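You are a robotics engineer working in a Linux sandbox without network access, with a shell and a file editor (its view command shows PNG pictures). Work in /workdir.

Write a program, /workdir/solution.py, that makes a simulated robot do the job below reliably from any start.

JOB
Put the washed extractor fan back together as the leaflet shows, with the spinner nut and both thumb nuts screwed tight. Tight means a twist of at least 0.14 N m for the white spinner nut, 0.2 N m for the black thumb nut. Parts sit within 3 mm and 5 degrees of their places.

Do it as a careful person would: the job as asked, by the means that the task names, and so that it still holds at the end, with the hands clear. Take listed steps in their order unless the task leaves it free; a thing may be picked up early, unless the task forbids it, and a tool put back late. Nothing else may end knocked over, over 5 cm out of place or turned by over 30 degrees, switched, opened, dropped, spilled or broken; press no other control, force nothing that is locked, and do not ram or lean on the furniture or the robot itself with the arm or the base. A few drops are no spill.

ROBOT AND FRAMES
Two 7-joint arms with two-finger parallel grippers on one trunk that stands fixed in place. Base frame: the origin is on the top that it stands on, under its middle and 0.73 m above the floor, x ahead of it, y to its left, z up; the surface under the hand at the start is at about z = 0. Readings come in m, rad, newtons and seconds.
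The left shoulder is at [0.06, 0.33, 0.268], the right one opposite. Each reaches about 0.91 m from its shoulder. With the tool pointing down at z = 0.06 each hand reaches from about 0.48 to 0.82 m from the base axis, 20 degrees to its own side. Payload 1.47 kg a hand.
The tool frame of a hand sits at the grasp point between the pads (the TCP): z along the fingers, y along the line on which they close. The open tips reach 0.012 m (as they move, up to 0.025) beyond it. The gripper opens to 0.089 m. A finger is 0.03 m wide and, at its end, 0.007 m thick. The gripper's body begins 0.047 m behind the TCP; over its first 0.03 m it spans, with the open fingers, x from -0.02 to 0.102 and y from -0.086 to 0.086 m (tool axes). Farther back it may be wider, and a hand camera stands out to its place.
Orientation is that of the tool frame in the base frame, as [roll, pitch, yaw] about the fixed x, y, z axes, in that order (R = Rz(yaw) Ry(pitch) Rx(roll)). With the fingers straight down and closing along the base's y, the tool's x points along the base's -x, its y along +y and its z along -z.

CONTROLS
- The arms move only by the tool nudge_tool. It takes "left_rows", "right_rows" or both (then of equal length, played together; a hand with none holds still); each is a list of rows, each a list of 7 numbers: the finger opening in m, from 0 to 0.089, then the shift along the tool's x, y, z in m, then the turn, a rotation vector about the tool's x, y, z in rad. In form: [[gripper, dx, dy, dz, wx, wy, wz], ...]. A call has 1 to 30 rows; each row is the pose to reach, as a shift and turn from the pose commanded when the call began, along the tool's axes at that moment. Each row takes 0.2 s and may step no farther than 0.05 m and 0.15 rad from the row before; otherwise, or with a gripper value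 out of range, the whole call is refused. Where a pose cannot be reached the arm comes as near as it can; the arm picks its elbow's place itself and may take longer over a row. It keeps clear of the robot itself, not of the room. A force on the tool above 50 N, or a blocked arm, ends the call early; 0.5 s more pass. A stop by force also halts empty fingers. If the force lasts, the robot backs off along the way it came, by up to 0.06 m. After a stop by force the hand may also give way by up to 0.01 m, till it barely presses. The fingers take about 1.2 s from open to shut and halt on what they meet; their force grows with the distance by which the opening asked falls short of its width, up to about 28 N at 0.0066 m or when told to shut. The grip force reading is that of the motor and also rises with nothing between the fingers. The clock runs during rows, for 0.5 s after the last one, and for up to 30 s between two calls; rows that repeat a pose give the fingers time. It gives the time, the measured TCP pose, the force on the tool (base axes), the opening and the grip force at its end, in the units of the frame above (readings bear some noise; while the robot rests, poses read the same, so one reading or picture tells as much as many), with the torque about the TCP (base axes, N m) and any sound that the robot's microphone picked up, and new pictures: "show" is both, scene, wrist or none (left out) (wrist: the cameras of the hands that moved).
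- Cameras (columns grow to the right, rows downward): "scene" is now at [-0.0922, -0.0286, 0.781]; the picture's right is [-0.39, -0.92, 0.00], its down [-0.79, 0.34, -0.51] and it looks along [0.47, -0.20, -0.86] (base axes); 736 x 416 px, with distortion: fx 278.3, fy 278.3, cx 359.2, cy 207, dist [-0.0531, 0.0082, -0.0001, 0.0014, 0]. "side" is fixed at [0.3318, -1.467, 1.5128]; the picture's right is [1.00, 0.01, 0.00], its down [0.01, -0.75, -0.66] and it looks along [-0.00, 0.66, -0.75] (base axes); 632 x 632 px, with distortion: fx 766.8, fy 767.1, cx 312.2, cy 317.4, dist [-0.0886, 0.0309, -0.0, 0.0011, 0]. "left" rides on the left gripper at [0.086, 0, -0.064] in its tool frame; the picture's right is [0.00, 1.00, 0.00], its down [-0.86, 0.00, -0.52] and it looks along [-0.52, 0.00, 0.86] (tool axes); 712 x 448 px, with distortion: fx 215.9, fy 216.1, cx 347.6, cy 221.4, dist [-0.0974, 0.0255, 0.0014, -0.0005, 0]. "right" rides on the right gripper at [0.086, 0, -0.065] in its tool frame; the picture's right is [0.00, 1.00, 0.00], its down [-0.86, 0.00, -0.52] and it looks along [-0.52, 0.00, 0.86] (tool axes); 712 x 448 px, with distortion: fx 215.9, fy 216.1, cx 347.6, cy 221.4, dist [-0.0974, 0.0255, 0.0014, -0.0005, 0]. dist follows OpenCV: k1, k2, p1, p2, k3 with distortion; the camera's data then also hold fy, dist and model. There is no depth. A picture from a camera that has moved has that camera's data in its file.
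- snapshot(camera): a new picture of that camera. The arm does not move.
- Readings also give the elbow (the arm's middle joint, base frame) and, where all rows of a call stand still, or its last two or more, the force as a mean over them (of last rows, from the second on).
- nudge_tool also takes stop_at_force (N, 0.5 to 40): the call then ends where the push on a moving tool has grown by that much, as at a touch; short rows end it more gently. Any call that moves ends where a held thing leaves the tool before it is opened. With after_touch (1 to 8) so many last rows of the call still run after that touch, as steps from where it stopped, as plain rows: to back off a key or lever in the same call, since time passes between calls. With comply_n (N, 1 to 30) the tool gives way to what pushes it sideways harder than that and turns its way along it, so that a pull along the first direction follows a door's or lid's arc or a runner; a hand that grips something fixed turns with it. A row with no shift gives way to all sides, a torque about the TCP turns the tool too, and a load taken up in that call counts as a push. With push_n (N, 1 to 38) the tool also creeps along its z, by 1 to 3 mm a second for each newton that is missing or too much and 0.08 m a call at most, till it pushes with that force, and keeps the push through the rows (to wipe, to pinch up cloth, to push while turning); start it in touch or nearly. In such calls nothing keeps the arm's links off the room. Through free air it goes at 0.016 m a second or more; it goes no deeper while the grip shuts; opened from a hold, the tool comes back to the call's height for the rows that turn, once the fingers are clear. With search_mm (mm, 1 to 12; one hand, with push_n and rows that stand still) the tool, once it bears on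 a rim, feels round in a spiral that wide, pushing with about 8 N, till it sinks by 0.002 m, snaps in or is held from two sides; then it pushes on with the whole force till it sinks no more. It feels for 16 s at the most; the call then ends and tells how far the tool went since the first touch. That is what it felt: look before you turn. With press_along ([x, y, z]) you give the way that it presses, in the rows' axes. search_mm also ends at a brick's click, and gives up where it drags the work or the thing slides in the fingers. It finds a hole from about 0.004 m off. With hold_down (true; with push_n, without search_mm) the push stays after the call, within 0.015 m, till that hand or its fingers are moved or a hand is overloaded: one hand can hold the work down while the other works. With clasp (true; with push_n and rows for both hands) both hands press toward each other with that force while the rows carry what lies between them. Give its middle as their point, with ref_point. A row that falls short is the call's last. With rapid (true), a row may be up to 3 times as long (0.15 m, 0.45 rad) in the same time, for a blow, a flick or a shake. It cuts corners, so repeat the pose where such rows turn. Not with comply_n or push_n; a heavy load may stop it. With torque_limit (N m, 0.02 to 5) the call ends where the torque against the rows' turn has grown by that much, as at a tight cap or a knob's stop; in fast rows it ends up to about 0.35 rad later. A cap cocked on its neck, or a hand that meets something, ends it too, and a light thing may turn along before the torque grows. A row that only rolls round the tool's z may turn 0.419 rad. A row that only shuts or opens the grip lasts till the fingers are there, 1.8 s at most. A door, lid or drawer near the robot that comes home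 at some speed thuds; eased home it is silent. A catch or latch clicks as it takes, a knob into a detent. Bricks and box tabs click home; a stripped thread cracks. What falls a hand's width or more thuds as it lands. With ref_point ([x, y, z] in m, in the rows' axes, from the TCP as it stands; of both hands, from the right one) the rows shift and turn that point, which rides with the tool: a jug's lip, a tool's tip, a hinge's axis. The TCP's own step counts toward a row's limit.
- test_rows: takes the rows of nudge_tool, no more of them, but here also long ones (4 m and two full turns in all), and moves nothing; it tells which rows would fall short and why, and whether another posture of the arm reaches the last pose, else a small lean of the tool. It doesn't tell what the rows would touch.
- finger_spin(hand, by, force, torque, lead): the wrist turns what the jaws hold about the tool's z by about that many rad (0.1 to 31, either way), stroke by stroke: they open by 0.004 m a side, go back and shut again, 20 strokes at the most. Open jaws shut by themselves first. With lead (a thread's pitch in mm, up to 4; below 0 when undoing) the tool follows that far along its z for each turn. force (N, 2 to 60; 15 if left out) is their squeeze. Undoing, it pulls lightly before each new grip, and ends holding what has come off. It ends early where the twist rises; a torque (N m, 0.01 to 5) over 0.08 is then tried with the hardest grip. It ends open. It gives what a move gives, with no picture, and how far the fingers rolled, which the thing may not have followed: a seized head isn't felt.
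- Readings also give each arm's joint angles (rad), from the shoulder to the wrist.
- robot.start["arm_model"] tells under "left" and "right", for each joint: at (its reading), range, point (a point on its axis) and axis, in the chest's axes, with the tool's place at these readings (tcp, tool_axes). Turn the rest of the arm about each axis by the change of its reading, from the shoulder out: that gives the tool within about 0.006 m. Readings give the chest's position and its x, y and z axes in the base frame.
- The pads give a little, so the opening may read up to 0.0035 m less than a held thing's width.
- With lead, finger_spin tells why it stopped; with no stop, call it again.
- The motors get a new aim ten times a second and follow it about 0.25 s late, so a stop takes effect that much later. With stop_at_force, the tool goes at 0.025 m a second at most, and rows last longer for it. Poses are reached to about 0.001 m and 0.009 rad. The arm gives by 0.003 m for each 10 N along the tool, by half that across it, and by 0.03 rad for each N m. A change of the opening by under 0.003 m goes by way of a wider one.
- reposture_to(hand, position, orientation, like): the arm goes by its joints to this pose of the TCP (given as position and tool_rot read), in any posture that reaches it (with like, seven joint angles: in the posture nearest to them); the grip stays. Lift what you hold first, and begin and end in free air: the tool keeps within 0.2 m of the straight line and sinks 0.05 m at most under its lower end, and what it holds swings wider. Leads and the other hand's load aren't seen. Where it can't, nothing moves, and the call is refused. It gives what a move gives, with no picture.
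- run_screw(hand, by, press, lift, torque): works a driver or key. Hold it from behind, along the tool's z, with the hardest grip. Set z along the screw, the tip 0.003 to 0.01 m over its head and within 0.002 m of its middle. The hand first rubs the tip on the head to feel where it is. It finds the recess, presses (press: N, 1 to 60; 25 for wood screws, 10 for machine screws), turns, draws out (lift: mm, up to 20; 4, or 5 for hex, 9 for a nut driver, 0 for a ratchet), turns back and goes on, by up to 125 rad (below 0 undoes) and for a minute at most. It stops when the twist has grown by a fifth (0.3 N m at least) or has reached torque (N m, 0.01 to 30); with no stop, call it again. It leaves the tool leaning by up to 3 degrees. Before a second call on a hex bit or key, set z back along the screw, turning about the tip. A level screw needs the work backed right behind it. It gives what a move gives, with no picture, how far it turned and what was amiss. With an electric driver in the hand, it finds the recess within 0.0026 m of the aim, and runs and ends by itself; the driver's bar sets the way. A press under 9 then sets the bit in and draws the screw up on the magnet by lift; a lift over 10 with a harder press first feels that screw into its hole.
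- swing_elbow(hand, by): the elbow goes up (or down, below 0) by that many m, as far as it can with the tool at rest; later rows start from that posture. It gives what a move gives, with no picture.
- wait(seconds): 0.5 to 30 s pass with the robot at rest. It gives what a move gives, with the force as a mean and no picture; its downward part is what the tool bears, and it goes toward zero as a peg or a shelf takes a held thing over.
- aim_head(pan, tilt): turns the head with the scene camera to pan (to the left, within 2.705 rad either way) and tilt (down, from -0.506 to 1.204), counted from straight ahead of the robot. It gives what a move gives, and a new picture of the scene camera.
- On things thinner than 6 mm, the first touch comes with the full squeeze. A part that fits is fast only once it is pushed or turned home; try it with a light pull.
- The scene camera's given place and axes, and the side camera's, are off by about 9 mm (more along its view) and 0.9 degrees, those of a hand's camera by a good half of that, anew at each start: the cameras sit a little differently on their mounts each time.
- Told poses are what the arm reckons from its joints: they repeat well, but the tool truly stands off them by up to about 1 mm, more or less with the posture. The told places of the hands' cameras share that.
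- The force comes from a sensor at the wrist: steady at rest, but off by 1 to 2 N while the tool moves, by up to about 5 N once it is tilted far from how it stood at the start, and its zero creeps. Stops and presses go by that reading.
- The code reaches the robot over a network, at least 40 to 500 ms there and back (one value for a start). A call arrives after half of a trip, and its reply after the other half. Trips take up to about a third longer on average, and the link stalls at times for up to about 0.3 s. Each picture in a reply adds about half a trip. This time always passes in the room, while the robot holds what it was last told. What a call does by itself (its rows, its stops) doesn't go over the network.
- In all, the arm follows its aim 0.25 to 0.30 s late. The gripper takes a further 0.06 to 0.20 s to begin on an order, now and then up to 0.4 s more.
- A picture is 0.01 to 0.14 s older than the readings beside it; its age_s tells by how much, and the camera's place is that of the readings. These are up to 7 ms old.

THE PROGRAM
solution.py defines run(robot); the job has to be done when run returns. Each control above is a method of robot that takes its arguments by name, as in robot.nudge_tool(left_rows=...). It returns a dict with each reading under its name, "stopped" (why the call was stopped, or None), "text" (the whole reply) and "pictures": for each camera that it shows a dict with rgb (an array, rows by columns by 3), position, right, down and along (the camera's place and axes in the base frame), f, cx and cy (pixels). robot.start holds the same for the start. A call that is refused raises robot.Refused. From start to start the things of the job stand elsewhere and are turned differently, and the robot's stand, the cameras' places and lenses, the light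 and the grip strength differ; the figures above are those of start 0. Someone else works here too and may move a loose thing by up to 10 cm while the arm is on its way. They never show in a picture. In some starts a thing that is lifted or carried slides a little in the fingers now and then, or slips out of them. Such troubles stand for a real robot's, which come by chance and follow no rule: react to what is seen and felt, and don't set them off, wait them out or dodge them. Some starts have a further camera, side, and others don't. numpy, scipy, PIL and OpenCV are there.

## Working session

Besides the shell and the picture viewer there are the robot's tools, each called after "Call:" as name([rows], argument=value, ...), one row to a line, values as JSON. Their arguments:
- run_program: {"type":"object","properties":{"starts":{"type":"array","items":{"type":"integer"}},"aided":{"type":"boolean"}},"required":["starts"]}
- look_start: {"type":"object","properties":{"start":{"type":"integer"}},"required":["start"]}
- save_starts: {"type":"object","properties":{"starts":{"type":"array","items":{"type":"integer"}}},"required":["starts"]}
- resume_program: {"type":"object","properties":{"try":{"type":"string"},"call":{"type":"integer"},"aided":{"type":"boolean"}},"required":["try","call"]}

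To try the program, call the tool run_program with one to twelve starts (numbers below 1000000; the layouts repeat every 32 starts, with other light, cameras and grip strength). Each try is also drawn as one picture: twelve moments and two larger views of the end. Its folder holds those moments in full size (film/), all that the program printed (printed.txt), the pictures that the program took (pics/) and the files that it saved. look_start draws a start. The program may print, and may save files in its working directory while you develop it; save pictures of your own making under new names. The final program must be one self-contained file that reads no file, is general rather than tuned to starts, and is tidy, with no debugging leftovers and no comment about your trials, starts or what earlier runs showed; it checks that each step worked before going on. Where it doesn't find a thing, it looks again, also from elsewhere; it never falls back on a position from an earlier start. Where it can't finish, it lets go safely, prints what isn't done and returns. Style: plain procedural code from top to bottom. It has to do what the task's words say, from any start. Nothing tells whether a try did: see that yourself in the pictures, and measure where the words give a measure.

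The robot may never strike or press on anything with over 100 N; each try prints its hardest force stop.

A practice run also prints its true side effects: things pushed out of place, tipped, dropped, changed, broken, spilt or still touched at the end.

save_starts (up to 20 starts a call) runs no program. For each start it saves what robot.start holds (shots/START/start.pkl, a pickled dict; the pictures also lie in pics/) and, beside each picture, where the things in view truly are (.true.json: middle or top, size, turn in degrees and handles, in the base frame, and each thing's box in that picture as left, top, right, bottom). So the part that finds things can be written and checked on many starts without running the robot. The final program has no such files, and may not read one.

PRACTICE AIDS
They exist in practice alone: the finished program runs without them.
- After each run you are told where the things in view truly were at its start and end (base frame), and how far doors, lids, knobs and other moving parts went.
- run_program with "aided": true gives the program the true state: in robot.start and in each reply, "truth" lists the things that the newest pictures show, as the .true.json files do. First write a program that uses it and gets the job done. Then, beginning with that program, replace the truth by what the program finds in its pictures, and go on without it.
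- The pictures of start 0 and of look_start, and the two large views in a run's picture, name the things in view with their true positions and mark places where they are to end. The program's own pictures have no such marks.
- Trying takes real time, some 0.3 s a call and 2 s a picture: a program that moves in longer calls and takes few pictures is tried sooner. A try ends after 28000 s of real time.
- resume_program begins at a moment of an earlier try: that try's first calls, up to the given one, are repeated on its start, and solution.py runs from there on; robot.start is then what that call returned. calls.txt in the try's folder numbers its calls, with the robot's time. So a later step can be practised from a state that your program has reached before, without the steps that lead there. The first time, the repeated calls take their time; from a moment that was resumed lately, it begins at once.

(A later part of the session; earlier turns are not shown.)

```bash
cd /workdir; cat src/10_shapes.py src/20_vision.py
```

```text
"""Puts the extractor fan back together in the order of its leaflet.

Poses are 4 x 4 matrices in the base frame; lengths are in metres. The origin
of a part lies under its middle. A hand's heading is the direction of its tool
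x axis, the side on which its camera rides.
"""
from types import SimpleNamespace

import cv2
import numpy as np
from scipy.optimize import least_squares
from scipy.spatial.transform import Rotation

# ---------------------------------------------------------------- dimensions

HANDS = ("right", "left")
ARM_FOOT = {"left": np.array([0.06, 0.33]), "right": np.array([0.06, -0.33])}
SIDE = {"left": 1.0, "right": -1.0}
SHOULDER_HEIGHT = 0.268
FLANGE_RADIUS = 0.063    # of the plate under each arm
FLANGE_TOP = 0.015
TIP = 0.0245             # from the TCP to the tips of nearly shut fingers
WIDE_OPEN = 0.089
TRAVEL_HEIGHT = 0.175
HOVER = 0.038            # how far off the hand has its close look at a part
NUT_HEADING = 0.8        # leaves the wrist room for a nut's first turn
STROKE = 2.86            # how far the wrist turns a nut at one grip

TRAY_HALF = (0.1394, 0.1794)
TRAY_FLOOR = 0.004
TRAY_TOP = 0.014
RIM_TOP = 0.084
RIM_OUTER = 0.108
RIM_INNER = 0.086
STUD_Y = 0.098
STUD_TOP = 0.114
SHAFT_TOP = 0.077
POCKET_X = -0.1328
POCKET_TOP = 0.0565
POCKET_FLOOR = 0.044
POCKET_BOTTOM = 0.040
MOTOR_TOP = 0.028
COLLAR_TOP = 0.040
HUB_TOP = 0.066
PLATE_TOP = 0.005
RAIL_TOP = 0.014
SLOT_PITCH = 0.022
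SLAT_TOP = 0.019
TAB_TOP = 0.009
BAR_TOP = 0.005


class Trouble(Exception):
    """A step did not work out, but may be tried again."""


class Stuck(Exception):
    """The job cannot go on."""


# --------------------------------------------------------------------- poses

def shift(x=0.0, y=0.0, z=0.0):
    pose = np.eye(4)
    pose[:3, 3] = x, y, z
    return pose


def turn(x=0.0, y=0.0, z=0.0):
    pose = np.eye(4)
    pose[:3, :3] = Rotation.from_rotvec([x, y, z]).as_matrix()
    return pose


def upright(x, y, z, yaw=0.0):
    return shift(x, y, z) @ turn(z=yaw)


DOWN = turn(x=np.pi)


def pointing_down(x, y, z, heading):
    return upright(x, y, z, heading) @ DOWN


def yaw_of(pose):
    return np.arctan2(pose[1, 0], pose[0, 0])


def wrap(angle):
    return (angle + np.pi) % (2 * np.pi) - np.pi


def direction(angle):
    return np.array([np.cos(angle), np.sin(angle)])


def apply(pose, points):
    return np.asarray(points, float) @ pose[:3, :3].T + pose[:3, 3]


def as_step(pose):
    return np.r_[pose[:3, 3], Rotation.from_matrix(pose[:3, :3]).as_rotvec()]


def from_step(step):
    return shift(*step[:3]) @ turn(*step[3:])


def grid(xs, ys, zs):
    return np.stack(np.meshgrid(xs, ys, zs), -1).reshape(-1, 3)


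def apart(a, b):
    return np.linalg.norm(a[:2, 3] - b[:2, 3])


# ------------------------------------------------------------------ outlines
# An outline has a row for each point on a level edge of a part: its place (3),
# the direction out of the part (2), the tint that falls off that way (3; zero
# for any change), and the range of the camera's lean toward that direction
# from which the edge shows (2).

BRIGHT = (0.33, 0.33, 0.33)
BLACK = (-0.6, -0.6, 0.6)
BLUE = (-0.7, 0.2, 0.5)
ORANGE = (0.6, 0.2, -0.7)
CREAM = (1.0, 1.0, -2.0)
BROWN = (1.0, -1.0, 0.0)
ANY = (0.0, 0.0, 0.0)
ALWAYS, FROM_BEHIND, FROM_OUTSIDE = (-9.0, 9.0), (-9.0, 0.06), (0.06, 9.0)


def edge(start, end, z, count, tint=BRIGHT, leans=ALWAYS):
    """A straight edge with the part on its left."""
    start, end = np.array(start, float), np.array(end, float)
    share = ((np.arange(count) + 0.5) / count)[:, None]
    along = (end - start) / np.linalg.norm(end - start)
    return np.c_[start + share * (end - start), np.tile([z, along[1], -along[0], *tint, *leans], (count, 1))]


def placed(outline, x=0.0, y=0.0, z=0.0, yaw=0.0):
    pose = upright(x, y, z, yaw)
    return np.c_[apply(pose, outline[:, :3]), outline[:, 3:5] @ pose[:2, :2].T, outline[:, 5:]]


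def repeated(outline, times):
    """An outline with its copies, evenly turned about the part's middle."""
    return np.vstack([placed(outline, yaw=2 * np.pi * k / times) for k in range(times)])


def hollow(outline):
    return outline * np.r_[1, 1, 1, -1, -1, np.ones(5)]


def oblong(half_x, half_y, z, count_x, count_y, tint=BRIGHT, leans=ALWAYS):
    a, b = half_x - 0.002, half_y - 0.002
    return repeated(np.vstack([edge((a, half_y), (-a, half_y), z, count_x, tint, leans),
                               edge((half_x, -b), (half_x, b), z, count_y, tint, leans)]), 2)


def circle(radius, z, count, tint=BRIGHT, leans=ALWAYS):
    return repeated(np.array([[radius, 0, z, 1, 0, *tint, *leans]]), count)


def flat_slat(z, leans):
    """A slat that lies on its side, with its tabs toward -y."""
    corners = 0.001 * np.array([(-74, -0.5), (-88, -0.5), (-88, -9.5), (-74, -9.5), (74, -9.5), (88, -9.5), (88, -0.5),
                                (74, -0.5), (74, 9.5), (-74, 9.5), (-74, -0.5)])
    return np.vstack([edge(a, b, z, 16 if abs(a - b).max() > 0.1 else 3, leans=leans)
                      for a, b in zip(corners, corners[1:])])


def black_ring(radius, bottom, top):
    return np.vstack([circle(radius, top, 24, BLACK, FROM_BEHIND), circle(radius, bottom, 24, BLACK, FROM_OUTSIDE)])


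def flanks(radius, start, end, axis, count, tint):
    """The sides of a cylinder that lies along x, with its axis at a height."""
    return np.vstack([edge((end, radius), (start, radius), axis, count, tint),
                      edge((start, -radius), (end, -radius), axis, count, tint)])


def face(radius, x, out, axis, tint, across=(-0.8, -0.55, -0.3, 0.0, 0.3, 0.55, 0.8)):
    """The end of such a cylinder: its upper arc, or from outside its lower one."""
    return np.array([[x, radius * y, axis + up * radius * np.sqrt(1 - y * y), out, 0, *tint, *leans]
                     for y in across for up, leans in ((1, FROM_BEHIND), (-1, FROM_OUTSIDE))])


RIM = np.vstack([oblong(RIM_OUTER, RIM_OUTER, RIM_TOP, 24, 24), hollow(oblong(RIM_INNER, RIM_INNER, RIM_TOP, 24, 24))])
POCKET = placed(np.vstack([oblong(0.018, 0.0442, POCKET_TOP, 4, 12),
                           hollow(oblong(0.0153, 0.0414, POCKET_TOP, 4, 12))]), x=POCKET_X)
TRAY_RIM = np.vstack([oblong(*TRAY_HALF, TRAY_TOP, 20, 26, BROWN, FROM_BEHIND),
                      oblong(*TRAY_HALF, 0, 20, 26, BROWN, FROM_OUTSIDE)])
COLLAR = np.vstack([black_ring(0.012, 0.0, 0.012), hollow(circle(0.0046, 0.012, 12))])
THUMB_NUT = np.vstack([black_ring(0.013, 0.004, 0.015), hollow(circle(0.0031, 0.015, 12))])
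SPINNER = np.vstack([circle(0.016, 0.0135, 32, leans=(-0.5, 9.0)), circle(0.0147, 0.0163, 32, leans=(-9.0, -0.5)),
                     circle(0.016, 0.0, 32, ANY, (0.3, 9.0))])
BLADE = 0.001 * np.array([(17, -12), (25, -23), (35, -32), (45, -33), (56, -30), (68, -16), (73, 2), (73, 17),
                          (63, 22), (53, 19), (32, 6), (21, 3)])
BLADES = repeated(np.vstack([edge(a, b, 0.018, 1, BLUE) for a, b in zip(BLADE, BLADE[1:])]), 5)
HUB = np.vstack([circle(0.020, 0.026, 24, ANY), hollow(circle(0.00475, 0.026, 24))])
TRAP = np.vstack([oblong(0.040, 0.014, 0.030, 16, 8, ORANGE, FROM_BEHIND),
                  oblong(0.040, 0.014, 0.030, 16, 8, ANY, FROM_OUTSIDE),
                  hollow(oblong(0.0375, 0.0115, 0.030, 6, 4, ANY))])
TRAP_END = np.vstack([edge((0.0393, -0.012), (0.0393, 0.012), 0.0, 10, ORANGE),
                      hollow(edge((0.0368, -0.010), (0.0368, 0.004), 0.030, 4, ANY)),
                      edge((0.0, -0.014), (0.038, -0.014), 0.030, 6, ORANGE)]
                     + [[0.0393, 0.014 * side, z, 0, side, *ORANGE, *ALWAYS]
                        for side in (-1, 1) for z in np.linspace(0.003, 0.024, 6)])
PANEL = np.vstack([
    repeated(np.vstack([edge((0.110, -0.11), (0.110, 0.11), PLATE_TOP, 20),
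                        edge((0.088, 0.114), (-0.088, 0.114), RAIL_TOP, 16),
                        placed(hollow(circle(0.0039, RAIL_TOP, 8)), y=STUD_Y)]), 2),
    hollow(circle(0.0785, PLATE_TOP, 40))])
BAR = np.vstack([oblong(0.090, 0.017, BAR_TOP, 24, 6)]
                + [placed(hollow(circle(0.0039, BAR_TOP, 8)), x) for x in (-0.08, 0, 0.08)])
SLAT = repeated(np.vstack([edge((0.072, 0.0019), (-0.072, 0.0019), SLAT_TOP, 24),
                           edge((0.088, -0.001), (0.088, 0.001), TAB_TOP, 3),
                           edge((0.074, -0.001), (0.074, 0.001), SLAT_TOP, 5, leans=(0.08, 9.0))]), 2)
SLAT_SIDES = np.vstack([edge((0.060, 0.002), (0.025, 0.002), SLAT_TOP, 12, CREAM),
                        edge((0.025, -0.002), (0.060, -0.002), SLAT_TOP, 12, CREAM),
                        edge((-0.04, 0.002), (-0.06, 0.002), SLAT_TOP, 4),
                        edge((-0.06, -0.002), (-0.04, -0.002), SLAT_TOP, 4)])

# Parts as they may lie after a fall; one on its side has its underside toward x.
FLAT_SLAT = flat_slat(0.004, ALWAYS)
PROPPED_SLAT = np.c_[apply(shift(z=0.0037) @ turn(x=-0.4), FLAT_SLAT[:, :3]), FLAT_SLAT[:, 3:]]   # tabs on the rack
COLLAR_ON_SIDE = repeated(np.vstack([flanks(0.012, 0.0, 0.006, 0.012, 3, BLACK), face(0.012, 0.006, 1, 0.012, BLACK)]), 2)
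THUMB_NUT_ON_SIDE = np.vstack([
    flanks(0.013, -0.0075, 0.0035, 0.013, 5, BLACK), face(0.013, -0.0075, -1, 0.013, BLACK),
    face(0.013, 0.0035, 1, 0.013, BLACK, (-0.85, -0.7, 0.7, 0.85)), face(0.007, 0.0075, 1, 0.013, BLACK)])
THUMB_NUT_UPTURNED = np.vstack([black_ring(0.013, 0.0, 0.011), circle(0.007, 0.015, 16, ANY),
                                hollow(circle(0.0031, 0.015, 12))])
SPINNER_ON_SIDE = np.vstack([flanks(0.016, -0.0035, 0.010, 0.016, 5, BRIGHT), face(0.016, 0.010, 1, 0.016, BRIGHT),
                             placed(circle(0.023, 0.016, 36)[15:22], x=0.013)])
SPINNER_UPTURNED = np.vstack([circle(0.016, 0.020, 32), hollow(circle(0.004, 0.020, 16))])
TRAP_UPSET = np.vstack([oblong(0.0145, 0.040, 0.029, 8, 16, ORANGE, FROM_BEHIND),
                        oblong(0.0145, 0.040, 0.029, 8, 16, ANY, FROM_OUTSIDE)])

FLAT = (0.01, 0.01, 0, 0, 0, 0.1)       # leeway of a fit, along and about a part's axes
RAISED = (0.01, 0.01, 0.01, 0, 0, 0.1)
FREE = (0.01, 0.01, 0.01, 0.1, 0.1, 0.1)
ROUND = (0.01, 0.01, 0.01, 0, 0, 0)


# --------------------------------------------------------------------- parts

def make_part(name, outline, tips, width, opening, entry, **more):
    """What there is to know about a kind of part.

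    It is first sought by its rough outline at the given yaws, lying at the
    height floor. The fingers close along its y axis, from opening to width,
    with their tips at tips or up to slack higher, clear of its ledge. Each of
    its holds is a slide along x and a lean about y, the first being the usual
    one; turns is how many evenly spaced holds are alike. In the fingers it
    shows the outline gripped and may have moved by play. It is looked at aside
    of its seat and meets the fan with its end at the height entry over that; a
    nut takes its thread at the height thread.
    """
    usual = dict(hand="right", rough=outline, yaws=(0.0,), floor=0.002, leeway=ROUND,
                 turns=24, holds=[(0.0, 0.0)], slack=0.004, ledge=0.0, release=opening, weight=0.3,
                 gripped=outline, play=(0.003, 0.003, 0, 0, 0, 0), aside=0.0, end=(0, 0, 0), thread=0.0,
                 fallen=False, upset=False)
    return SimpleNamespace(name=name, outline=outline, tips=tips, width=width, opening=opening, entry=entry,
                           size=abs(outline[:, :3]).max(0), **{**usual, **more})


LEANS = np.arange(0.0, 0.62, 0.075)
SMALL_HOLDS = [(slide, lean) for lean in LEANS for slide in (0.0, -0.004, 0.004, -0.008, 0.0075)]
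SLAT_HOLDS = [(0.0, -lean) for lean in LEANS] + [(0.0, lean) for lean in LEANS[1:-1]] + [(-0.03, -LEANS[-1])]
PARTS = {part.name: part for part in (
    make_part("collar", COLLAR, (0, 0, 0.003), 0.0236, 0.036, 0.049, holds=SMALL_HOLDS),
    make_part("propeller", HUB, (0, 0, 0.016), 0.040, 0.050, 0.037, holds=[(0.0, lean) for lean in LEANS], ledge=0.014,
              rough=BLADES, yaws=np.arange(0, 1.25, 0.06)),
    make_part("spinner nut", SPINNER, (0, 0, 0.004), 0.0318, 0.044, 0.011, holds=SMALL_HOLDS, slack=0.006,
              thread=0.0075, spin_at=0.004, torque=0.2),
    make_part("oil trap", TRAP, (0.018, 0.01275, 0.016), 0.0025, 0.010, 0.0125, turns=2, slack=0.007, leeway=RAISED,
              holds=[(0.0, 0.2), (0.0, 0.35), (0.0, 0.0)],   # leaning gives the elbow room at the pocket
              rough=oblong(0.040, 0.014, 0.030, 14, 6, ORANGE), gripped=TRAP_END, yaws=np.arange(0, np.pi, 0.08),
              play=(0.003, 0.003, 0.001, 0, 0.02, 0.005), end=(0.04, 0, 0), aside=-0.02),
    make_part("panel", PANEL, (0, 0.097, 0.006), 0.034, 0.046, 0.030, hand="left", turns=2, weight=1.9, leeway=FREE,
              holds=[(0.0, 0.0), (0.0, 0.2), (0.02, 0.3)], ledge=PLATE_TOP,
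              rough=PANEL[::2], yaws=np.arange(0, np.pi, 0.03), floor=TRAY_FLOOR,
              play=(0.003, 0.003, 0.003, 0.01, 0.02, 0.005), end=(0, STUD_Y, 0), aside=0.06),
    make_part("slat", SLAT, (0, 0, 0.003), 0.004, 0.0115, 0.009, turns=2, holds=SLAT_HOLDS, slack=0.007, release=0.0075,
              leeway=RAISED, end=(0.084, 0, 0),
              rough=SLAT[::2], yaws=np.arange(0, np.pi, np.pi / 120), floor=TRAY_FLOOR),
    make_part("clamp bar", BAR, (-0.047, 0, 0.0065), 0.014, 0.024, 0.016, hand="left", turns=2, weight=1.2, leeway=FREE,
              holds=[(0.0, 0.0), (0.0, 0.2), (0.0, 0.35), (0.094, 0.0), (0.094, 0.2)], ledge=BAR_TOP,
              rough=BAR[::2], yaws=np.arange(0, np.pi, 0.03), floor=0.012,
              play=(0.003, 0.003, 0.003, 0, 0.02, 0.005), end=(0.08, 0, 0), aside=0.045),
    make_part("thumb nut", THUMB_NUT, (0, 0, 0.007), 0.0256, 0.038, 0.011, holds=SMALL_HOLDS,
              thread=0.0058, spin_at=0.009, torque=0.27))}
PASSED_SLAT = SimpleNamespace(**{**vars(PARTS["slat"]), "hand": "left"})


def fallen_slat(outline):
    """A slat on its side; the right hand takes it by its edges, near one end, and passes it to the left one."""
    return make_part("slat", outline, (0, 0, 0.0035), 0.019, 0.028, 0.0, fallen=True, turns=1, slack=0.001,
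                     holds=[(slide, lean) for lean in (0, -0.2, 0.2, -0.4, 0.4) for slide in (-0.06, -0.045, 0.045, 0.06)],
                     yaws=np.arange(0, 2 * np.pi, np.pi / 90), leeway=RAISED)


def upset_part(name, outline, width, turns):
    """A part on its side or head; it is taken with the hand leaning one way and put down leaning the other."""
    return make_part(name, outline, (0, 0, 0.004), width, min(width + 0.012, WIDE_OPEN), 0.0, upset=True, turns=turns,
                     holds=[(-0.004, lean) for lean in (-0.75, -0.5, -0.25, 0.0)],
                     yaws=np.arange(0, 2 * np.pi / turns, np.pi / 24), leeway=ROUND if turns > 2 else RAISED)


DROPPED = {"collar": [upset_part("collar", COLLAR_ON_SIDE, 0.0236, 2)],
           "spinner nut": [upset_part("spinner nut", SPINNER_ON_SIDE, 0.0318, 1),
                           upset_part("spinner nut", SPINNER_UPTURNED, 0.0318, 24)],
           "oil trap": [upset_part("oil trap", TRAP_UPSET, 0.080, 2)],
           "slat": [fallen_slat(FLAT_SLAT), fallen_slat(PROPPED_SLAT)],
           "thumb nut": [upset_part("thumb nut", THUMB_NUT_ON_SIDE, 0.0256, 1),
                         upset_part("thumb nut", THUMB_NUT_UPTURNED, 0.0256, 24)]}


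# ------------------------------------------------------------------- cameras

def make_view(picture, hand, tool, gap):
    told = np.eye(4)
    told[:3, :3] = np.array([picture["right"], picture["down"], picture["along"]]).T
    told[:3, :3] = Rotation.from_matrix(told[:3, :3]).as_matrix()
    told[:3, 3] = picture["position"]
    image = cv2.GaussianBlur(picture["rgb"].astype(np.float32), (0, 0), 0.6)
    lens = (picture["f"], picture.get("fy", picture["f"]), picture["cx"], picture["cy"],
            *picture.get("dist", np.zeros(5)))
    return {"image": image, "told": told, "lens": lens, "hand": hand, "tool": tool, "gap": gap}


MOUNT = {}   # from the told pose of a hand's camera to its true one, once that is known


def camera_of(view):
    return view["told"] @ MOUNT.get(view["hand"], np.eye(4))


def project(view, points):
    camera = camera_of(view)
    local = (points - camera[:3, 3]) @ camera[:3, :3]
    depth = np.maximum(local[..., 2], 1e-3)
    x, y = np.clip(local[..., 0] / depth, -9, 9), np.clip(local[..., 1] / depth, -9, 9)
    fx, fy, cx, cy, k1, k2, p1, p2, k3 = view["lens"]
    r = x * x + y * y
    gain = 1 + r * (k1 + r * (k2 + r * k3))
    return np.stack([fx * (x * gain + 2 * p1 * x * y + p2 * (r + 2 * x * x)) + cx,
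                     fy * (y * gain + p1 * (r + 2 * y * y) + 2 * p2 * x * y) + cy], -1)


def in_sight(view, points, margin=0.003):
    """Which points lie in the picture and are not hidden by the hand."""
    pixels = project(view, points)
    rows, columns = view["image"].shape[:2]
    seen = ((pixels > 3) & (pixels < [columns - 4, rows - 4])).all(-1)
    back = np.linalg.inv(view["tool"])
    eye = apply(back, camera_of(view)[:3, 3])
    local = apply(back, points)
    tip = TIP if view["gap"] < 0.05 else 0.018
    for x in (0.016, 0.0, -0.016):
        share = (eye[0] - x) / np.maximum(eye[0] - local[..., 0], 1e-6)
        y = abs(eye[1] + share * (local[..., 1] - eye[1])) - view["gap"] / 2
        z = eye[2] + share * (local[..., 2] - eye[2])
        thick = np.interp(z, [-0.03, -0.012, 0.008, 0.012], [0.06, 0.013, 0.013, 0.007])
        finger = (z < tip + margin) & (y > -margin) & (y < thick + margin)
        seen &= ~((share < 1) & (finger | (z < -0.03) & (y > 0) | (z < -0.06)))
    return seen


def hidden_by(part, pose, eye, points):
    """Which points a part hides from an eye."""
    back = np.linalg.inv(pose)
    eye, points = apply(back, eye), apply(back, points)
    hidden = np.zeros(len(points), bool)
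    for z in np.linspace(0, part.size[2], 4):
        share = (eye[2] - z) / (eye[2] - points[:, 2:])
        hidden |= (abs(eye + share * (points - eye))[:, :2] < part.size[:2] + 0.002).all(1) & (share[:, 0] < 1.01)
    return hidden


def sample(image, pixels):
    pixels = pixels.astype(np.float32)
    return cv2.remap(image, pixels[..., 0], pixels[..., 1], cv2.INTER_CUBIC,
                     borderMode=cv2.BORDER_REPLICATE)


def plan_view(view, middle, half, z, step):
    """The picture laid onto a level plane: its colours, what is in sight, and the places."""
    counts = np.round(np.broadcast_to(half, 2) / step)
    xs, ys = (middle[i] + step * np.arange(-counts[i], counts[i] + 1) for i in (0, 1))
    places = np.stack([*np.meshgrid(xs, ys, indexing="ij"), np.full((len(xs), len(ys)), z)], -1)
    return sample(view["image"], project(view, places)), in_sight(view, places), places


# ---------------------------------------------------------- fitting outlines

def find_edges(view, outline, pose, reach):
    """The strongest edge within reach (pixels) across each point of the outline."""
    eye = apply(np.linalg.inv(pose), camera_of(view)[:3, 3]) - outline[:, :3]
    lean = (eye[:, :2] * outline[:, 3:5]).sum(1) / np.maximum(eye[:, 2], 1e-3)
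    points = apply(pose, outline[:, :3])
    seen = in_sight(view, points) & (lean > outline[:, 8]) & (lean <= outline[:, 9])
    pixels = project(view, points)
    across = outline[:, 3:5] @ pose[:3, :2].T
    along = project(view, points + 1e-4 * np.cross(across, pose[:3, 2])) - pixels
    normals = np.c_[-along[:, 1], along[:, 0]]
    normals /= np.linalg.norm(normals, axis=1, keepdims=True) + 1e-12
    normals *= np.sign((normals * (project(view, points + 1e-4 * across) - pixels)).sum(1))[:, None]
    offsets = np.arange(-reach - 1, reach + 1.01, 0.5)
    profile = sample(view["image"], pixels[:, None] + offsets[:, None] * normals[:, None])
    drop = profile[:, :-2] - profile[:, 2:]
    strength = np.where(outline[:, 5:8].any(1)[:, None], (drop * outline[:, None, 5:8]).sum(2),
                        np.sqrt((drop ** 2).mean(2)))
    best = (strength * (1 - 0.3 * (offsets[1:-1] / reach) ** 2))[:, 1:-1].argmax(1) + 1
    before, peak, after = (strength[np.arange(len(best)), best + k] for k in (-1, 0, 1))
    between = 0.25 * (before - after) / np.minimum(before - 2 * peak + after, -1e-6)
    found = seen & (peak > 2.0 + 0.02 * profile.mean((1, 2))) & (abs(between) < 0.6)
    return {"pixels": (pixels + normals * (offsets[best + 1] + between)[:, None])[found],
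            "normals": normals[found], "rows": outline[found], "seen": seen.sum()}


def edge_errors(view, pose, edges, glare):
    """How far the edges lie outside the outline; glare widens bright things a little."""
    expected = project(view, apply(pose, edges["rows"][:, :3]))
    return ((edges["pixels"] - expected) * edges["normals"]).sum(1) - glare * edges["rows"][:, 5:8].sum(1)


def refine(views, outline, pose, leeway=FLAT, reaches=(5, 3, 1.5, 1.5), pivot=np.eye(4), least=0):
    """Fits an outline to the edges; leeway is the doubt along and about the pivot's axes.

    Gives the pose and the share of the outline in sight, counted as so many
    points at least, that agrees with it in the worst of the views.
    """
    leeway, unpivot = np.array(leeway, float), np.linalg.inv(pivot)
    amounts = np.zeros(7)

    def moved(values):
        return pose @ pivot @ from_step(values[:6] * leeway) @ unpivot

    def errors(values):
        return [edge_errors(view, moved(values), found, 0.4 * np.tanh(0.2 * values[6]))
                for view, found in zip(views, edges)]

    for reach in reaches:
        edges = [find_edges(view, outline, moved(amounts), reach) for view in views]
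        amounts = least_squares(lambda values: np.concatenate(errors(values) + [0.2 * values]), amounts,
                                loss="cauchy", f_scale=reach / 4, max_nfev=12).x
    shares = [(abs(error) < 0.7).sum() / max(found["seen"], 0.25 * len(outline), least)
              for error, found in zip(errors(amounts), edges)]
    return moved(amounts), min(shares)


def match(view, outline, middle, half, z, yaws, step):
    """How well an outline at height z matches the picture at each place of a grid, and at what yaw."""
    pad = int(np.linalg.norm(outline[:, :2], axis=1).max() / step) + 2
    eye = camera_of(view)[:3, 3]
    layers = []
    for level, *tint in np.unique(outline[outline[:, 5:8].any(1)][:, [2, 5, 6, 7]], axis=0):
        colours, seen, places = plan_view(view, middle, np.add(half, pad * step), z + level, step)
        colours = cv2.GaussianBlur(colours, (0, 0), 0.7)
        slope = np.stack(np.gradient(-colours @ np.float32(tint)), -1) * seen[..., None]
        slope /= np.linalg.norm(slope, axis=2, keepdims=True) + 1.0 + 0.025 * abs(colours.mean(2, keepdims=True))
        lean = np.float32((eye[:2] - places[..., :2]) / (eye[2] - z - level))
        slope *= (np.linalg.norm(lean, axis=2) < 1.5)[..., None]
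        layers.append((outline[(outline[:, [2, 5, 6, 7]] == [level, *tint]).all(1)],
                       cv2.split(cv2.GaussianBlur(slope, (0, 0), 0.6)), cv2.split(lean)))
    places = places[pad:-pad, pad:-pad, :2]
    best, best_yaw = np.full(places.shape[:2], -1.0), np.zeros(places.shape[:2])
    for yaw in yaws:
        spin = turn(z=yaw)[:2, :2].T
        score, count = np.zeros(best.shape, np.float32), 0.01
        for rows, slope, lean in layers:
            for (i, j), (a, b), (low, high) in zip(np.round(rows[:, :2] @ spin / step).astype(int) + pad,
                                                   np.float32(rows[:, 3:5] @ spin), rows[:, 8:]):
                window = np.s_[i:i + best.shape[0], j:j + best.shape[1]]
                shows = 1
                if (low, high) != ALWAYS:
                    toward = a * lean[0][window] + b * lean[1][window]
                    shows = (toward > low) & (toward <= high)
                score += shows * (a * slope[0][window] + b * slope[1][window])
                count = count + shows
        score /= count
        best_yaw[score > best] = yaw
        best = np.maximum(best, score)
    return best, best_yaw, places


def search(views, outline, middle, half, z, yaws, step=0.002, count=1):
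    """The best places for an outline: each with its score, its pose and the views that show it best."""
    scores, turns, places = zip(*(match(view, outline, middle, half, z, yaws, step) for view in views))
    scores = np.array(scores)
    ranked = np.sort(scores, axis=0)[-2:]
    total = 0.65 * ranked[-1] + 0.35 * ranked[0]
    finds = []
    for _ in range(count):
        i, j = np.unravel_index(total.argmax(), total.shape)
        top = ranked[-1, i, j]
        order = [k for k in np.argsort(-scores[:, i, j])[:2] if scores[k, i, j] >= min(0.7 * top, top)]
        finds.append((total[i, j], upright(*places[0][i, j], z, turns[order[0]][i, j]), [views[k] for k in order]))
        total[np.linalg.norm(places[0] - places[0][i, j], axis=2) < 0.015] = -1
    return finds


def solve_mount(views, rim):
    """Finds how a camera sits on its mount from views of the frame's rim."""
    hand = views[0]["hand"]
    used, edges = [], []
    for view in views:
        guesses = [search([view], RIM[::2], rim[:2, 3], 0.04, z, yaw_of(rim) + np.arange(-0.06, 0.07, 0.03))[0]
                   for z in (-0.016, -0.008, 0.0, 0.008, 0.016)]
        pose, share = refine([view], RIM, max(guesses, key=lambda guess: guess[0])[1], FREE)
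        if share > 0.5:
            used.append(view)
            edges.append(find_edges(view, RIM, pose, 1.5))
    if len(used) < len(views) - 1:
        return None

    def errors(values):
        MOUNT[hand] = from_step(values[:6] * 0.01)
        pose = rim @ upright(*values[6:8] * 0.01, 0, values[8] * 0.01)
        return np.concatenate([edge_errors(view, pose, found, 0.1 * values[9])
                               for view, found in zip(used, edges)] + [0.3 * values[:6]])

    values = np.zeros(10)
    for scale in (3.0, 0.3):
        values = least_squares(errors, values, loss="soft_l1", f_scale=scale).x
    if np.median(abs(errors(values))) > 0.6:
        del MOUNT[hand]
        return None
    return rim @ upright(*values[6:8] * 0.01, 0, values[8] * 0.01)
```

```bash
cd /workdir; cat src/30_motion.py src/40_find.py
```

```text
# -------------------------------------------------------------------- motion

ARM = {hand: {} for hand in HANDS}   # the commanded pose and opening of each hand
LAST = {}                            # the newest readings
OUT_OF_REACH = "out of reach"


def tool_of(hand):
    pose = shift(*LAST[hand + "_position"])
    pose[:3, :3] = Rotation.from_euler("xyz", LAST[hand + "_tool_rot"]).as_matrix()
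    return pose


def gap_of(hand):
    return LAST[hand + "_finger_gap"]


def rows_for(hand, poses, gap):
    back = np.linalg.inv(ARM[hand]["aim"])
    return [[float(gap), *map(float, as_step(back @ pose))] for pose in poses]


def play(robot, hand, poses, gap=None, **options):
    """Takes the tool through closely spaced poses; tells why it stopped, or None."""
    arm = ARM[hand]
    if gap is not None:
        arm["gap"] = float(np.clip(gap, 0, WIDE_OPEN))
    for first in range(0, len(poses), 20):
        part = poses[first:first + 20]
        LAST.update(robot.nudge_tool(**{hand + "_rows": rows_for(hand, part, arm["gap"])}, **options))
        arm["aim"] = part[-1]
        miss = as_step(np.linalg.inv(arm["aim"]) @ tool_of(hand))
        short = np.linalg.norm(miss[:3]) > 0.004 or np.linalg.norm(miss[3:]) > 0.04
        if LAST["stopped"] or "push_n" in options:
            arm["aim"] = tool_of(hand)
            return LAST["stopped"]
        if short:
            arm["aim"] = tool_of(hand)
            return OUT_OF_REACH
        if not options:
            arm["aim"] = arm["aim"] @ from_step(0.25 * miss)
    return None


def line(start, end, step=0.03, spin=0.12):
    whole = as_step(np.linalg.inv(start) @ end)
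    count = int(max(np.linalg.norm(whole[:3]) / step, np.linalg.norm(whole[3:]) / spin)) + 1
    return [start @ from_step(whole * (k + 1) / count) for k in range(count)]


def bearing(hand, place):
    offset = place[:2] - ARM_FOOT[hand]
    return np.arctan2(offset[1], offset[0]), np.linalg.norm(offset)


def twist_of(hand, pose):
    """The heading counted from the arm's own direction; the wrist stops near +-pi."""
    return wrap(yaw_of(pose) - bearing(hand, pose[:3, 3])[0])


def swing(hand, start, end):
    """Poses from start to end that keep off the arm's foot and the wrist's stop."""
    wrist = SIDE[hand] * LAST[hand + "_joint angles"][6]
    twists = [wrist + wrap(twist_of(hand, start) - wrist), twist_of(hand, end)]
    angles, radii = np.array([bearing(hand, pose[:3, 3]) for pose in (start, end)]).T
    leans = np.array([as_step(np.linalg.inv(pointing_down(*pose[:3, 3], yaw_of(pose))) @ pose)
                      for pose in (start, end)])
    dense = []
    for share in np.linspace(0, 1, 201):
        mix = np.array([1 - share, share])
        chord = mix @ [start[:3, 3], end[:3, 3]]
        radius = max(bearing(hand, chord)[1], min(0.28, mix @ radii))
        place = ARM_FOOT[hand] + radius * direction(mix @ angles)
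        dense.append(pointing_down(*place, chord[2], mix @ (angles + twists)) @ from_step(mix @ leans))
    steps = [as_step(np.linalg.inv(a) @ b) for a, b in zip(dense, dense[1:])]
    cost = np.cumsum([0] + [max(np.linalg.norm(s[:3]) / 0.04, np.linalg.norm(s[3:]) / 0.13) for s in steps])
    marks = np.linspace(0, cost[-1], int(cost[-1]) + 2)[1:-1]
    return [dense[np.searchsorted(cost, mark)] for mark in marks] + [end]


def lifted(pose, height):
    return shift(z=max(height - pose[2, 3], 0.0)) @ pose


def way_up(hand, pose, height, step=0.03):
    """Poses from a pose straight up to a height; close to the arm's column they bow away from it."""
    climb = height - pose[2, 3]
    if climb < 0.003:
        return []
    angle, radius = bearing(hand, pose[:3, 3])
    out = 1.2 * max(0.125 - radius, 0) * direction(angle)
    return [shift(*out * min(z / 0.04, 1), z) @ pose for z in np.linspace(0, climb, int(climb / step) + 2)[1:]]


def route(hand, start, end, height=TRAVEL_HEIGHT):
    """Up to the given height, across, and down again."""
    up, down = ([pose] + way_up(hand, pose, height) for pose in (start, end))
    return up[1:] + swing(hand, up[-1], down[-1]) + down[-2::-1]


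def reposture(robot, hand, pose):
    """Brings the arm into its plain posture, with the elbow up: over a pose, or else a little farther out."""
    rise(robot, hand, 0.25)
    sign, angle = -SIDE[hand], bearing(hand, pose[:3, 3])[0]
    for goal in (lifted(pose, 0.25), pointing_down(*(ARM_FOOT[hand] + 0.38 * direction(angle)), 0.28, angle)):
        like = [sign * angle, -0.2, 0.0, 2.2, 0.0, 1.0, -sign * twist_of(hand, goal)]
        try:
            LAST.update(robot.reposture_to(
                hand=hand, position=[float(v) for v in goal[:3, 3]], like=[float(v) for v in like],
                orientation=[float(v) for v in Rotation.from_matrix(goal[:3, :3]).as_euler("xyz")]))
        except robot.Refused:
            continue
        ARM[hand]["aim"] = tool_of(hand)
        dbg("  repostured", LAST[hand + "_joint angles"])
        return


def go(robot, hand, pose, gap=None, height=TRAVEL_HEIGHT):
    stop = play(robot, hand, route(hand, ARM[hand]["aim"], pose, height), gap)
    if stop == OUT_OF_REACH:
        dbg("  go: out of reach", status(hand), LAST[hand + "_joint angles"], went()[:200])
        reposture(robot, hand, pose)
        stop = play(robot, hand, route(hand, ARM[hand]["aim"], pose, height), gap)
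    if stop:
        raise Trouble(f"the {hand} hand was stopped on its way ({stop})")


def within_reach(robot, hand, hover, tool):
    """Whether the hand, as it is opened now, can go by its usual route to one pose and on to another."""
    poses = route(hand, ARM[hand]["aim"], hover)
    poses = poses[::-1][::len(poses) // 25 + 1][::-1] + line(hover, tool, 0.02)
    try:
        reply = robot.test_rows(**{hand + "_rows": rows_for(hand, poses, ARM[hand]["gap"])})
    except robot.Refused:
        return False
    return f"{hand} hand would fall short" not in reply


def grip(robot, hand, gap):
    play(robot, hand, [ARM[hand]["aim"]], gap)


def feel_to(robot, hand, pose, force=4.0):
    """Moves straight and slowly; tells whether a touch stopped the hand."""
    return play(robot, hand, line(ARM[hand]["aim"], pose, 0.005), stop_at_force=force) is not None


def rise(robot, hand, height=TRAVEL_HEIGHT):
    return play(robot, hand, way_up(hand, ARM[hand]["aim"], height, 0.02))


def roll(robot, hand, angle, **options):
    """Rolls the tool by up to a stroke about its own axis; tells why it stopped, or None."""
    angles = np.linspace(0, angle, int(abs(angle) / 0.41) + 2)[1:]
    return play(robot, hand, [ARM[hand]["aim"] @ turn(z=one) for one in angles], **options)


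def look(robot, hand):
    picture = robot.snapshot(camera=hand)["pictures"][hand]
    return make_view(picture, hand, tool_of(hand), gap_of(hand))


def camera_over(place, height, heading):
    """The tool pose, at that height, that has the camera straight above a place."""
    return pointing_down(*(place[:2] - 0.086 * direction(heading)), height, heading)


def park(robot, hand):
    angle = 1.35 * SIDE[hand]
    rest = pointing_down(*(ARM_FOOT[hand] + 0.36 * direction(angle)), 0.28, angle)
    if apart(ARM[hand]["aim"], rest) > 0.02:
        go(robot, hand, rest, height=0.2)


# ------------------------------------------------------------ finding things

FAN = SimpleNamespace(pose=None, outline=RIM, top=RIM_TOP, pocket_top=POCKET_TOP)   # the frame and what is on it
TRAY = SimpleNamespace(pose=shift(x=9.0))   # the tray with the rack of slats, far off till it is seen
SURVEYS = {}                             # the newest round of views of each hand
TAKEN = []                               # places from which a part was taken since then
HINTS = {name: [] for name in PARTS}     # places where a part was last seen, but did not get from there to its seat


def survey(robot, hand, radius=0.33, offset=0.0):
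    """Takes a round of pictures of the table."""
    views = []
    for angle in np.arange(-2.0, 1.6, 0.5) if hand == "right" else np.arange(1.0, -1.3, -0.55):
        place = ARM_FOOT[hand] + radius * direction(angle + offset)
        go(robot, hand, pointing_down(*place, 0.27, angle + offset + SIDE[hand] * np.pi / 2), WIDE_OPEN)
        views.append(look(robot, hand))
    SURVEYS[hand] = views
    TAKEN.clear()


def spot_frame(views, known):
    """The frame's pose, turned as it is known to be or with its pocket where the pictures show it."""
    _, pose, views = search(views, RIM[::3], (0.35, 0.0), (0.25, 0.5), 0.0, np.arange(-0.8, 0.8, 0.06), 0.004)[0]
    pose, _ = refine(views[:1], RIM, pose, RAISED, (8, 5, 3, 1.5))
    quarters = [pose @ turn(z=k * np.pi / 2) for k in range(4)]
    if known is None:
        pose = max(quarters, key=lambda one: max(refine([view], POCKET, one, FLAT, (4, 2))[1] for view in views))
    else:
        pose = max(quarters, key=lambda one: one[:2, 0] @ known[:2, 0])
    return upright(*pose[:2, 3], 0, yaw_of(pose))


def track_tray(views):
    """Finds the tray in the views: where it was, or anywhere on the right side of the table."""
    pose, share = refine(views[:1], TRAY_RIM, TRAY.pose, FLAT, (6, 3, 2, 1.5))
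    if share < 0.6:
        yaws = np.arange(-0.6, 0.6, 0.05)
        _, pose, views = search(views, TRAY_RIM[::2], (0.3, -0.35), (0.2, 0.35), 0.0, yaws, 0.005)[0]
        pose, share = refine(views[:1], TRAY_RIM, pose, FLAT, (6, 3, 2, 1.5))
    dbg("  tray", mm(pose), round(share, 2))
    if share >= 0.6:
        TRAY.pose = pose


def floor_under(place):
    return TRAY_FLOOR * (abs(apply(np.linalg.inv(TRAY.pose), [*place[:2], 0])[:2]) < TRAY_HALF).all()


def at_rest(part, pose):
    """A pose like the given one, level on what such a part usually lies on."""
    return upright(*pose[:2, 3], floor_under(pose[:2, 3]) if part.hand == "right" else part.floor, yaw_of(pose))


def calibrate(robot, hand):
    """Looks over the table, finds the frame and, by it, the true place of the hand's camera."""
    for radius, offset in ((0.33, 0.0), (0.30, -0.2), (0.36, -0.1)):
        survey(robot, hand, radius, offset)
        rim = spot_frame(SURVEYS[hand], FAN.pose)
        views = []
        for x, y, height, heading in ((0, -0.07, 0.19, -1.57), (0.06, -0.05, 0.15, -0.3), (0.08, 0, 0.22, 0),
                                      (0.06, 0.05, 0.15, 0.3), (0, 0.07, 0.19, 1.57)):
            go(robot, hand, camera_over(rim[:2, 3] + [x, y], height, heading), WIDE_OPEN, 0.15)
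            views.append(look(robot, hand))
        rim = solve_mount(views, rim)
        if rim is not None:
            FAN.pose = rim
            dbg("frame", hand, mm(rim), mm6(MOUNT[hand]))
            if hand == "right":
                track_tray(SURVEYS[hand])
            return
    raise Stuck(f"the {hand} hand's camera does not find the frame")


def lies_loose(pose):
    """Whether a place is clear of the frame, and of the arms' feet with the plugs behind them."""
    on_frame = abs(apply(np.linalg.inv(FAN.pose), pose[:3, 3])[:2]).max() < RIM_OUTER + 0.005
    offsets = [pose[:2, 3] - foot for foot in ARM_FOOT.values()]
    return not on_frame and min(np.hypot(max(x, 0), y) for x, y in offsets) > 0.068


def likely_places(part):
    """Where the survey shows something like the part, best first."""
    middle = (0.28, 0.36 * SIDE[part.hand])
    finds = []
    for score, pose, views in search(SURVEYS[part.hand], part.rough, middle, (0.38, 0.5), part.floor,
                                     part.yaws, 0.003, 12):
        gone = [(abs((np.linalg.inv(pose) @ place)[:2, 3]) < np.maximum(part.size[:2], 0.012)).all() for place in TAKEN]
        if lies_loose(pose) and not any(gone):
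            pose, share = refine(views, part.outline, pose, RAISED, (3, 1.5, 1.5))
            finds.append((score + 0.5 * share, pose))
    finds.sort(key=lambda find: -find[0])
    dbg("likely", part.name, [(round(s, 2), mm(p)[:2].tolist()) for s, p in finds[:4]])
    return [pose for merit, pose in finds[:4] if merit > 0.6]


def overlook(robot, hand, place):
    """A view of a place and its surroundings from above."""
    angle, radius = bearing(hand, place)
    angle = SIDE[hand] * np.clip(SIDE[hand] * angle, -1.45, 2.3)   # keeps off the head's pole
    heading = angle + SIDE[hand] * np.pi / 2
    camera = ARM_FOOT[hand] + max(radius, 0.24) * direction(angle) + 0.045 * direction(heading)
    pose = camera_over(camera, TRAVEL_HEIGHT, heading)
    if abs(LAST[hand + "_joint angles"][2]) > 0.9:
        reposture(robot, hand, pose)
    go(robot, hand, pose, WIDE_OPEN)
    view = look(robot, hand)
    if hand == "right":
        track_tray([view])
    return view


def shows_bright(view, pose):
    """Whether the top of a standing slat is clearly brighter than the picture as a whole, as a tray's rim is not."""
    top = project(view, apply(pose, grid(np.linspace(-0.06, 0.06, 13), [0], [SLAT_TOP])))
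    return np.median(sample(view["image"], top[None])[..., 1]) > 1.2 * np.median(view["image"][..., 1])


def shows_orange(view, part, pose):
    """Whether the top of an oil trap is, where no glare whitens it, more orange than a tray's rim."""
    rim = project(view, apply(pose, oblong(*part.size[:2] - 0.0012, part.size[2], 12, 12)[:, :3]))
    colours = sample(view["image"], rim[None])[0]
    return np.percentile(colours @ ORANGE / np.maximum(colours.mean(1), 1), 90) > 0.52


def spot(view, part, hint):
    """Where a view shows such a part near the hint: each find with its merit, the part and its pose."""
    finds = []
    for score, pose, _ in search([view], part.rough, hint[:2, 3], 0.12, part.floor, part.yaws, count=8):
        if score < 0.3 or not lies_loose(pose):
            continue
        black = part.name in ("collar", "thumb nut")
        level = refine([view], part.outline, at_rest(part, pose))
        pose, share = level if black else refine([view], part.outline, pose, RAISED)
        least = 0.55
        if black:
            least = max(least, refine([view], THUMB_NUT if part.name == "collar" else COLLAR, pose)[1])
        elif part.name == "oil trap" and not shows_orange(view, part, pose):
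            continue
        elif part.name == "slat":
            least = 0.62 if part.fallen or shows_bright(view, pose) else 1.0
            score -= 0.4 * any(abs((np.linalg.inv(place) @ pose)[1, 3]) < 0.008 for place in HINTS["slat"])
        dbg("  spot", part.name, round(score, 2), mm(pose), round(share, 2), round(least, 2), kind_of(part))
        if share > least and abs(pose[2, 3] - part.floor) < (0.012 if part.name == "slat" else 0.025):
            lying = (part.turns != 2 or part.upset) and pose[2, 3] < 0.01   # one view tells little of the height
            finds.append((score + share - apart(pose, hint), part, level[0] if lying else pose))
    return finds


def look_over(robot, kinds, places):
    """Looks at places till one shows a part of those kinds; gives its kind, its pose and the view, or None."""
    for place in places:
        try:
            view = overlook(robot, kinds[0].hand, place[:3, 3])
        except Trouble as trouble:
            print(f"{trouble}; looking elsewhere")
            continue
        finds = [find for kind in kinds for find in spot(view, kind, place)]
        if finds:
            return *max(finds, key=lambda find: find[0])[1:], view
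    return None


def locate(robot, part):
    """Finds a loose part: where it was last seen, where the survey showed it, or by a new survey."""
    groups = [[part] + DROPPED.get(part.name, []) * bool(HINTS[part.name])]
    if part.name == "slat":   # those that stand go first, which makes room around a fallen one
        groups = [[part], DROPPED["slat"]]
    if "fallen only" in FORCE: groups = groups[1:]   # DEV
    for fresh in (None, (0.30, -0.25), (0.38, -0.1)):
        if fresh:
            survey(robot, part.hand, *fresh)
        for kinds in groups:
            find = look_over(robot, kinds, HINTS[part.name][:-3:-1])
            for kind in kinds:
                if not find and (fresh or kind is part):
                    find = look_over(robot, kinds, likely_places(kind))
            if find:
                return find
    raise Stuck(f"the {part.name} is not to be found")
```

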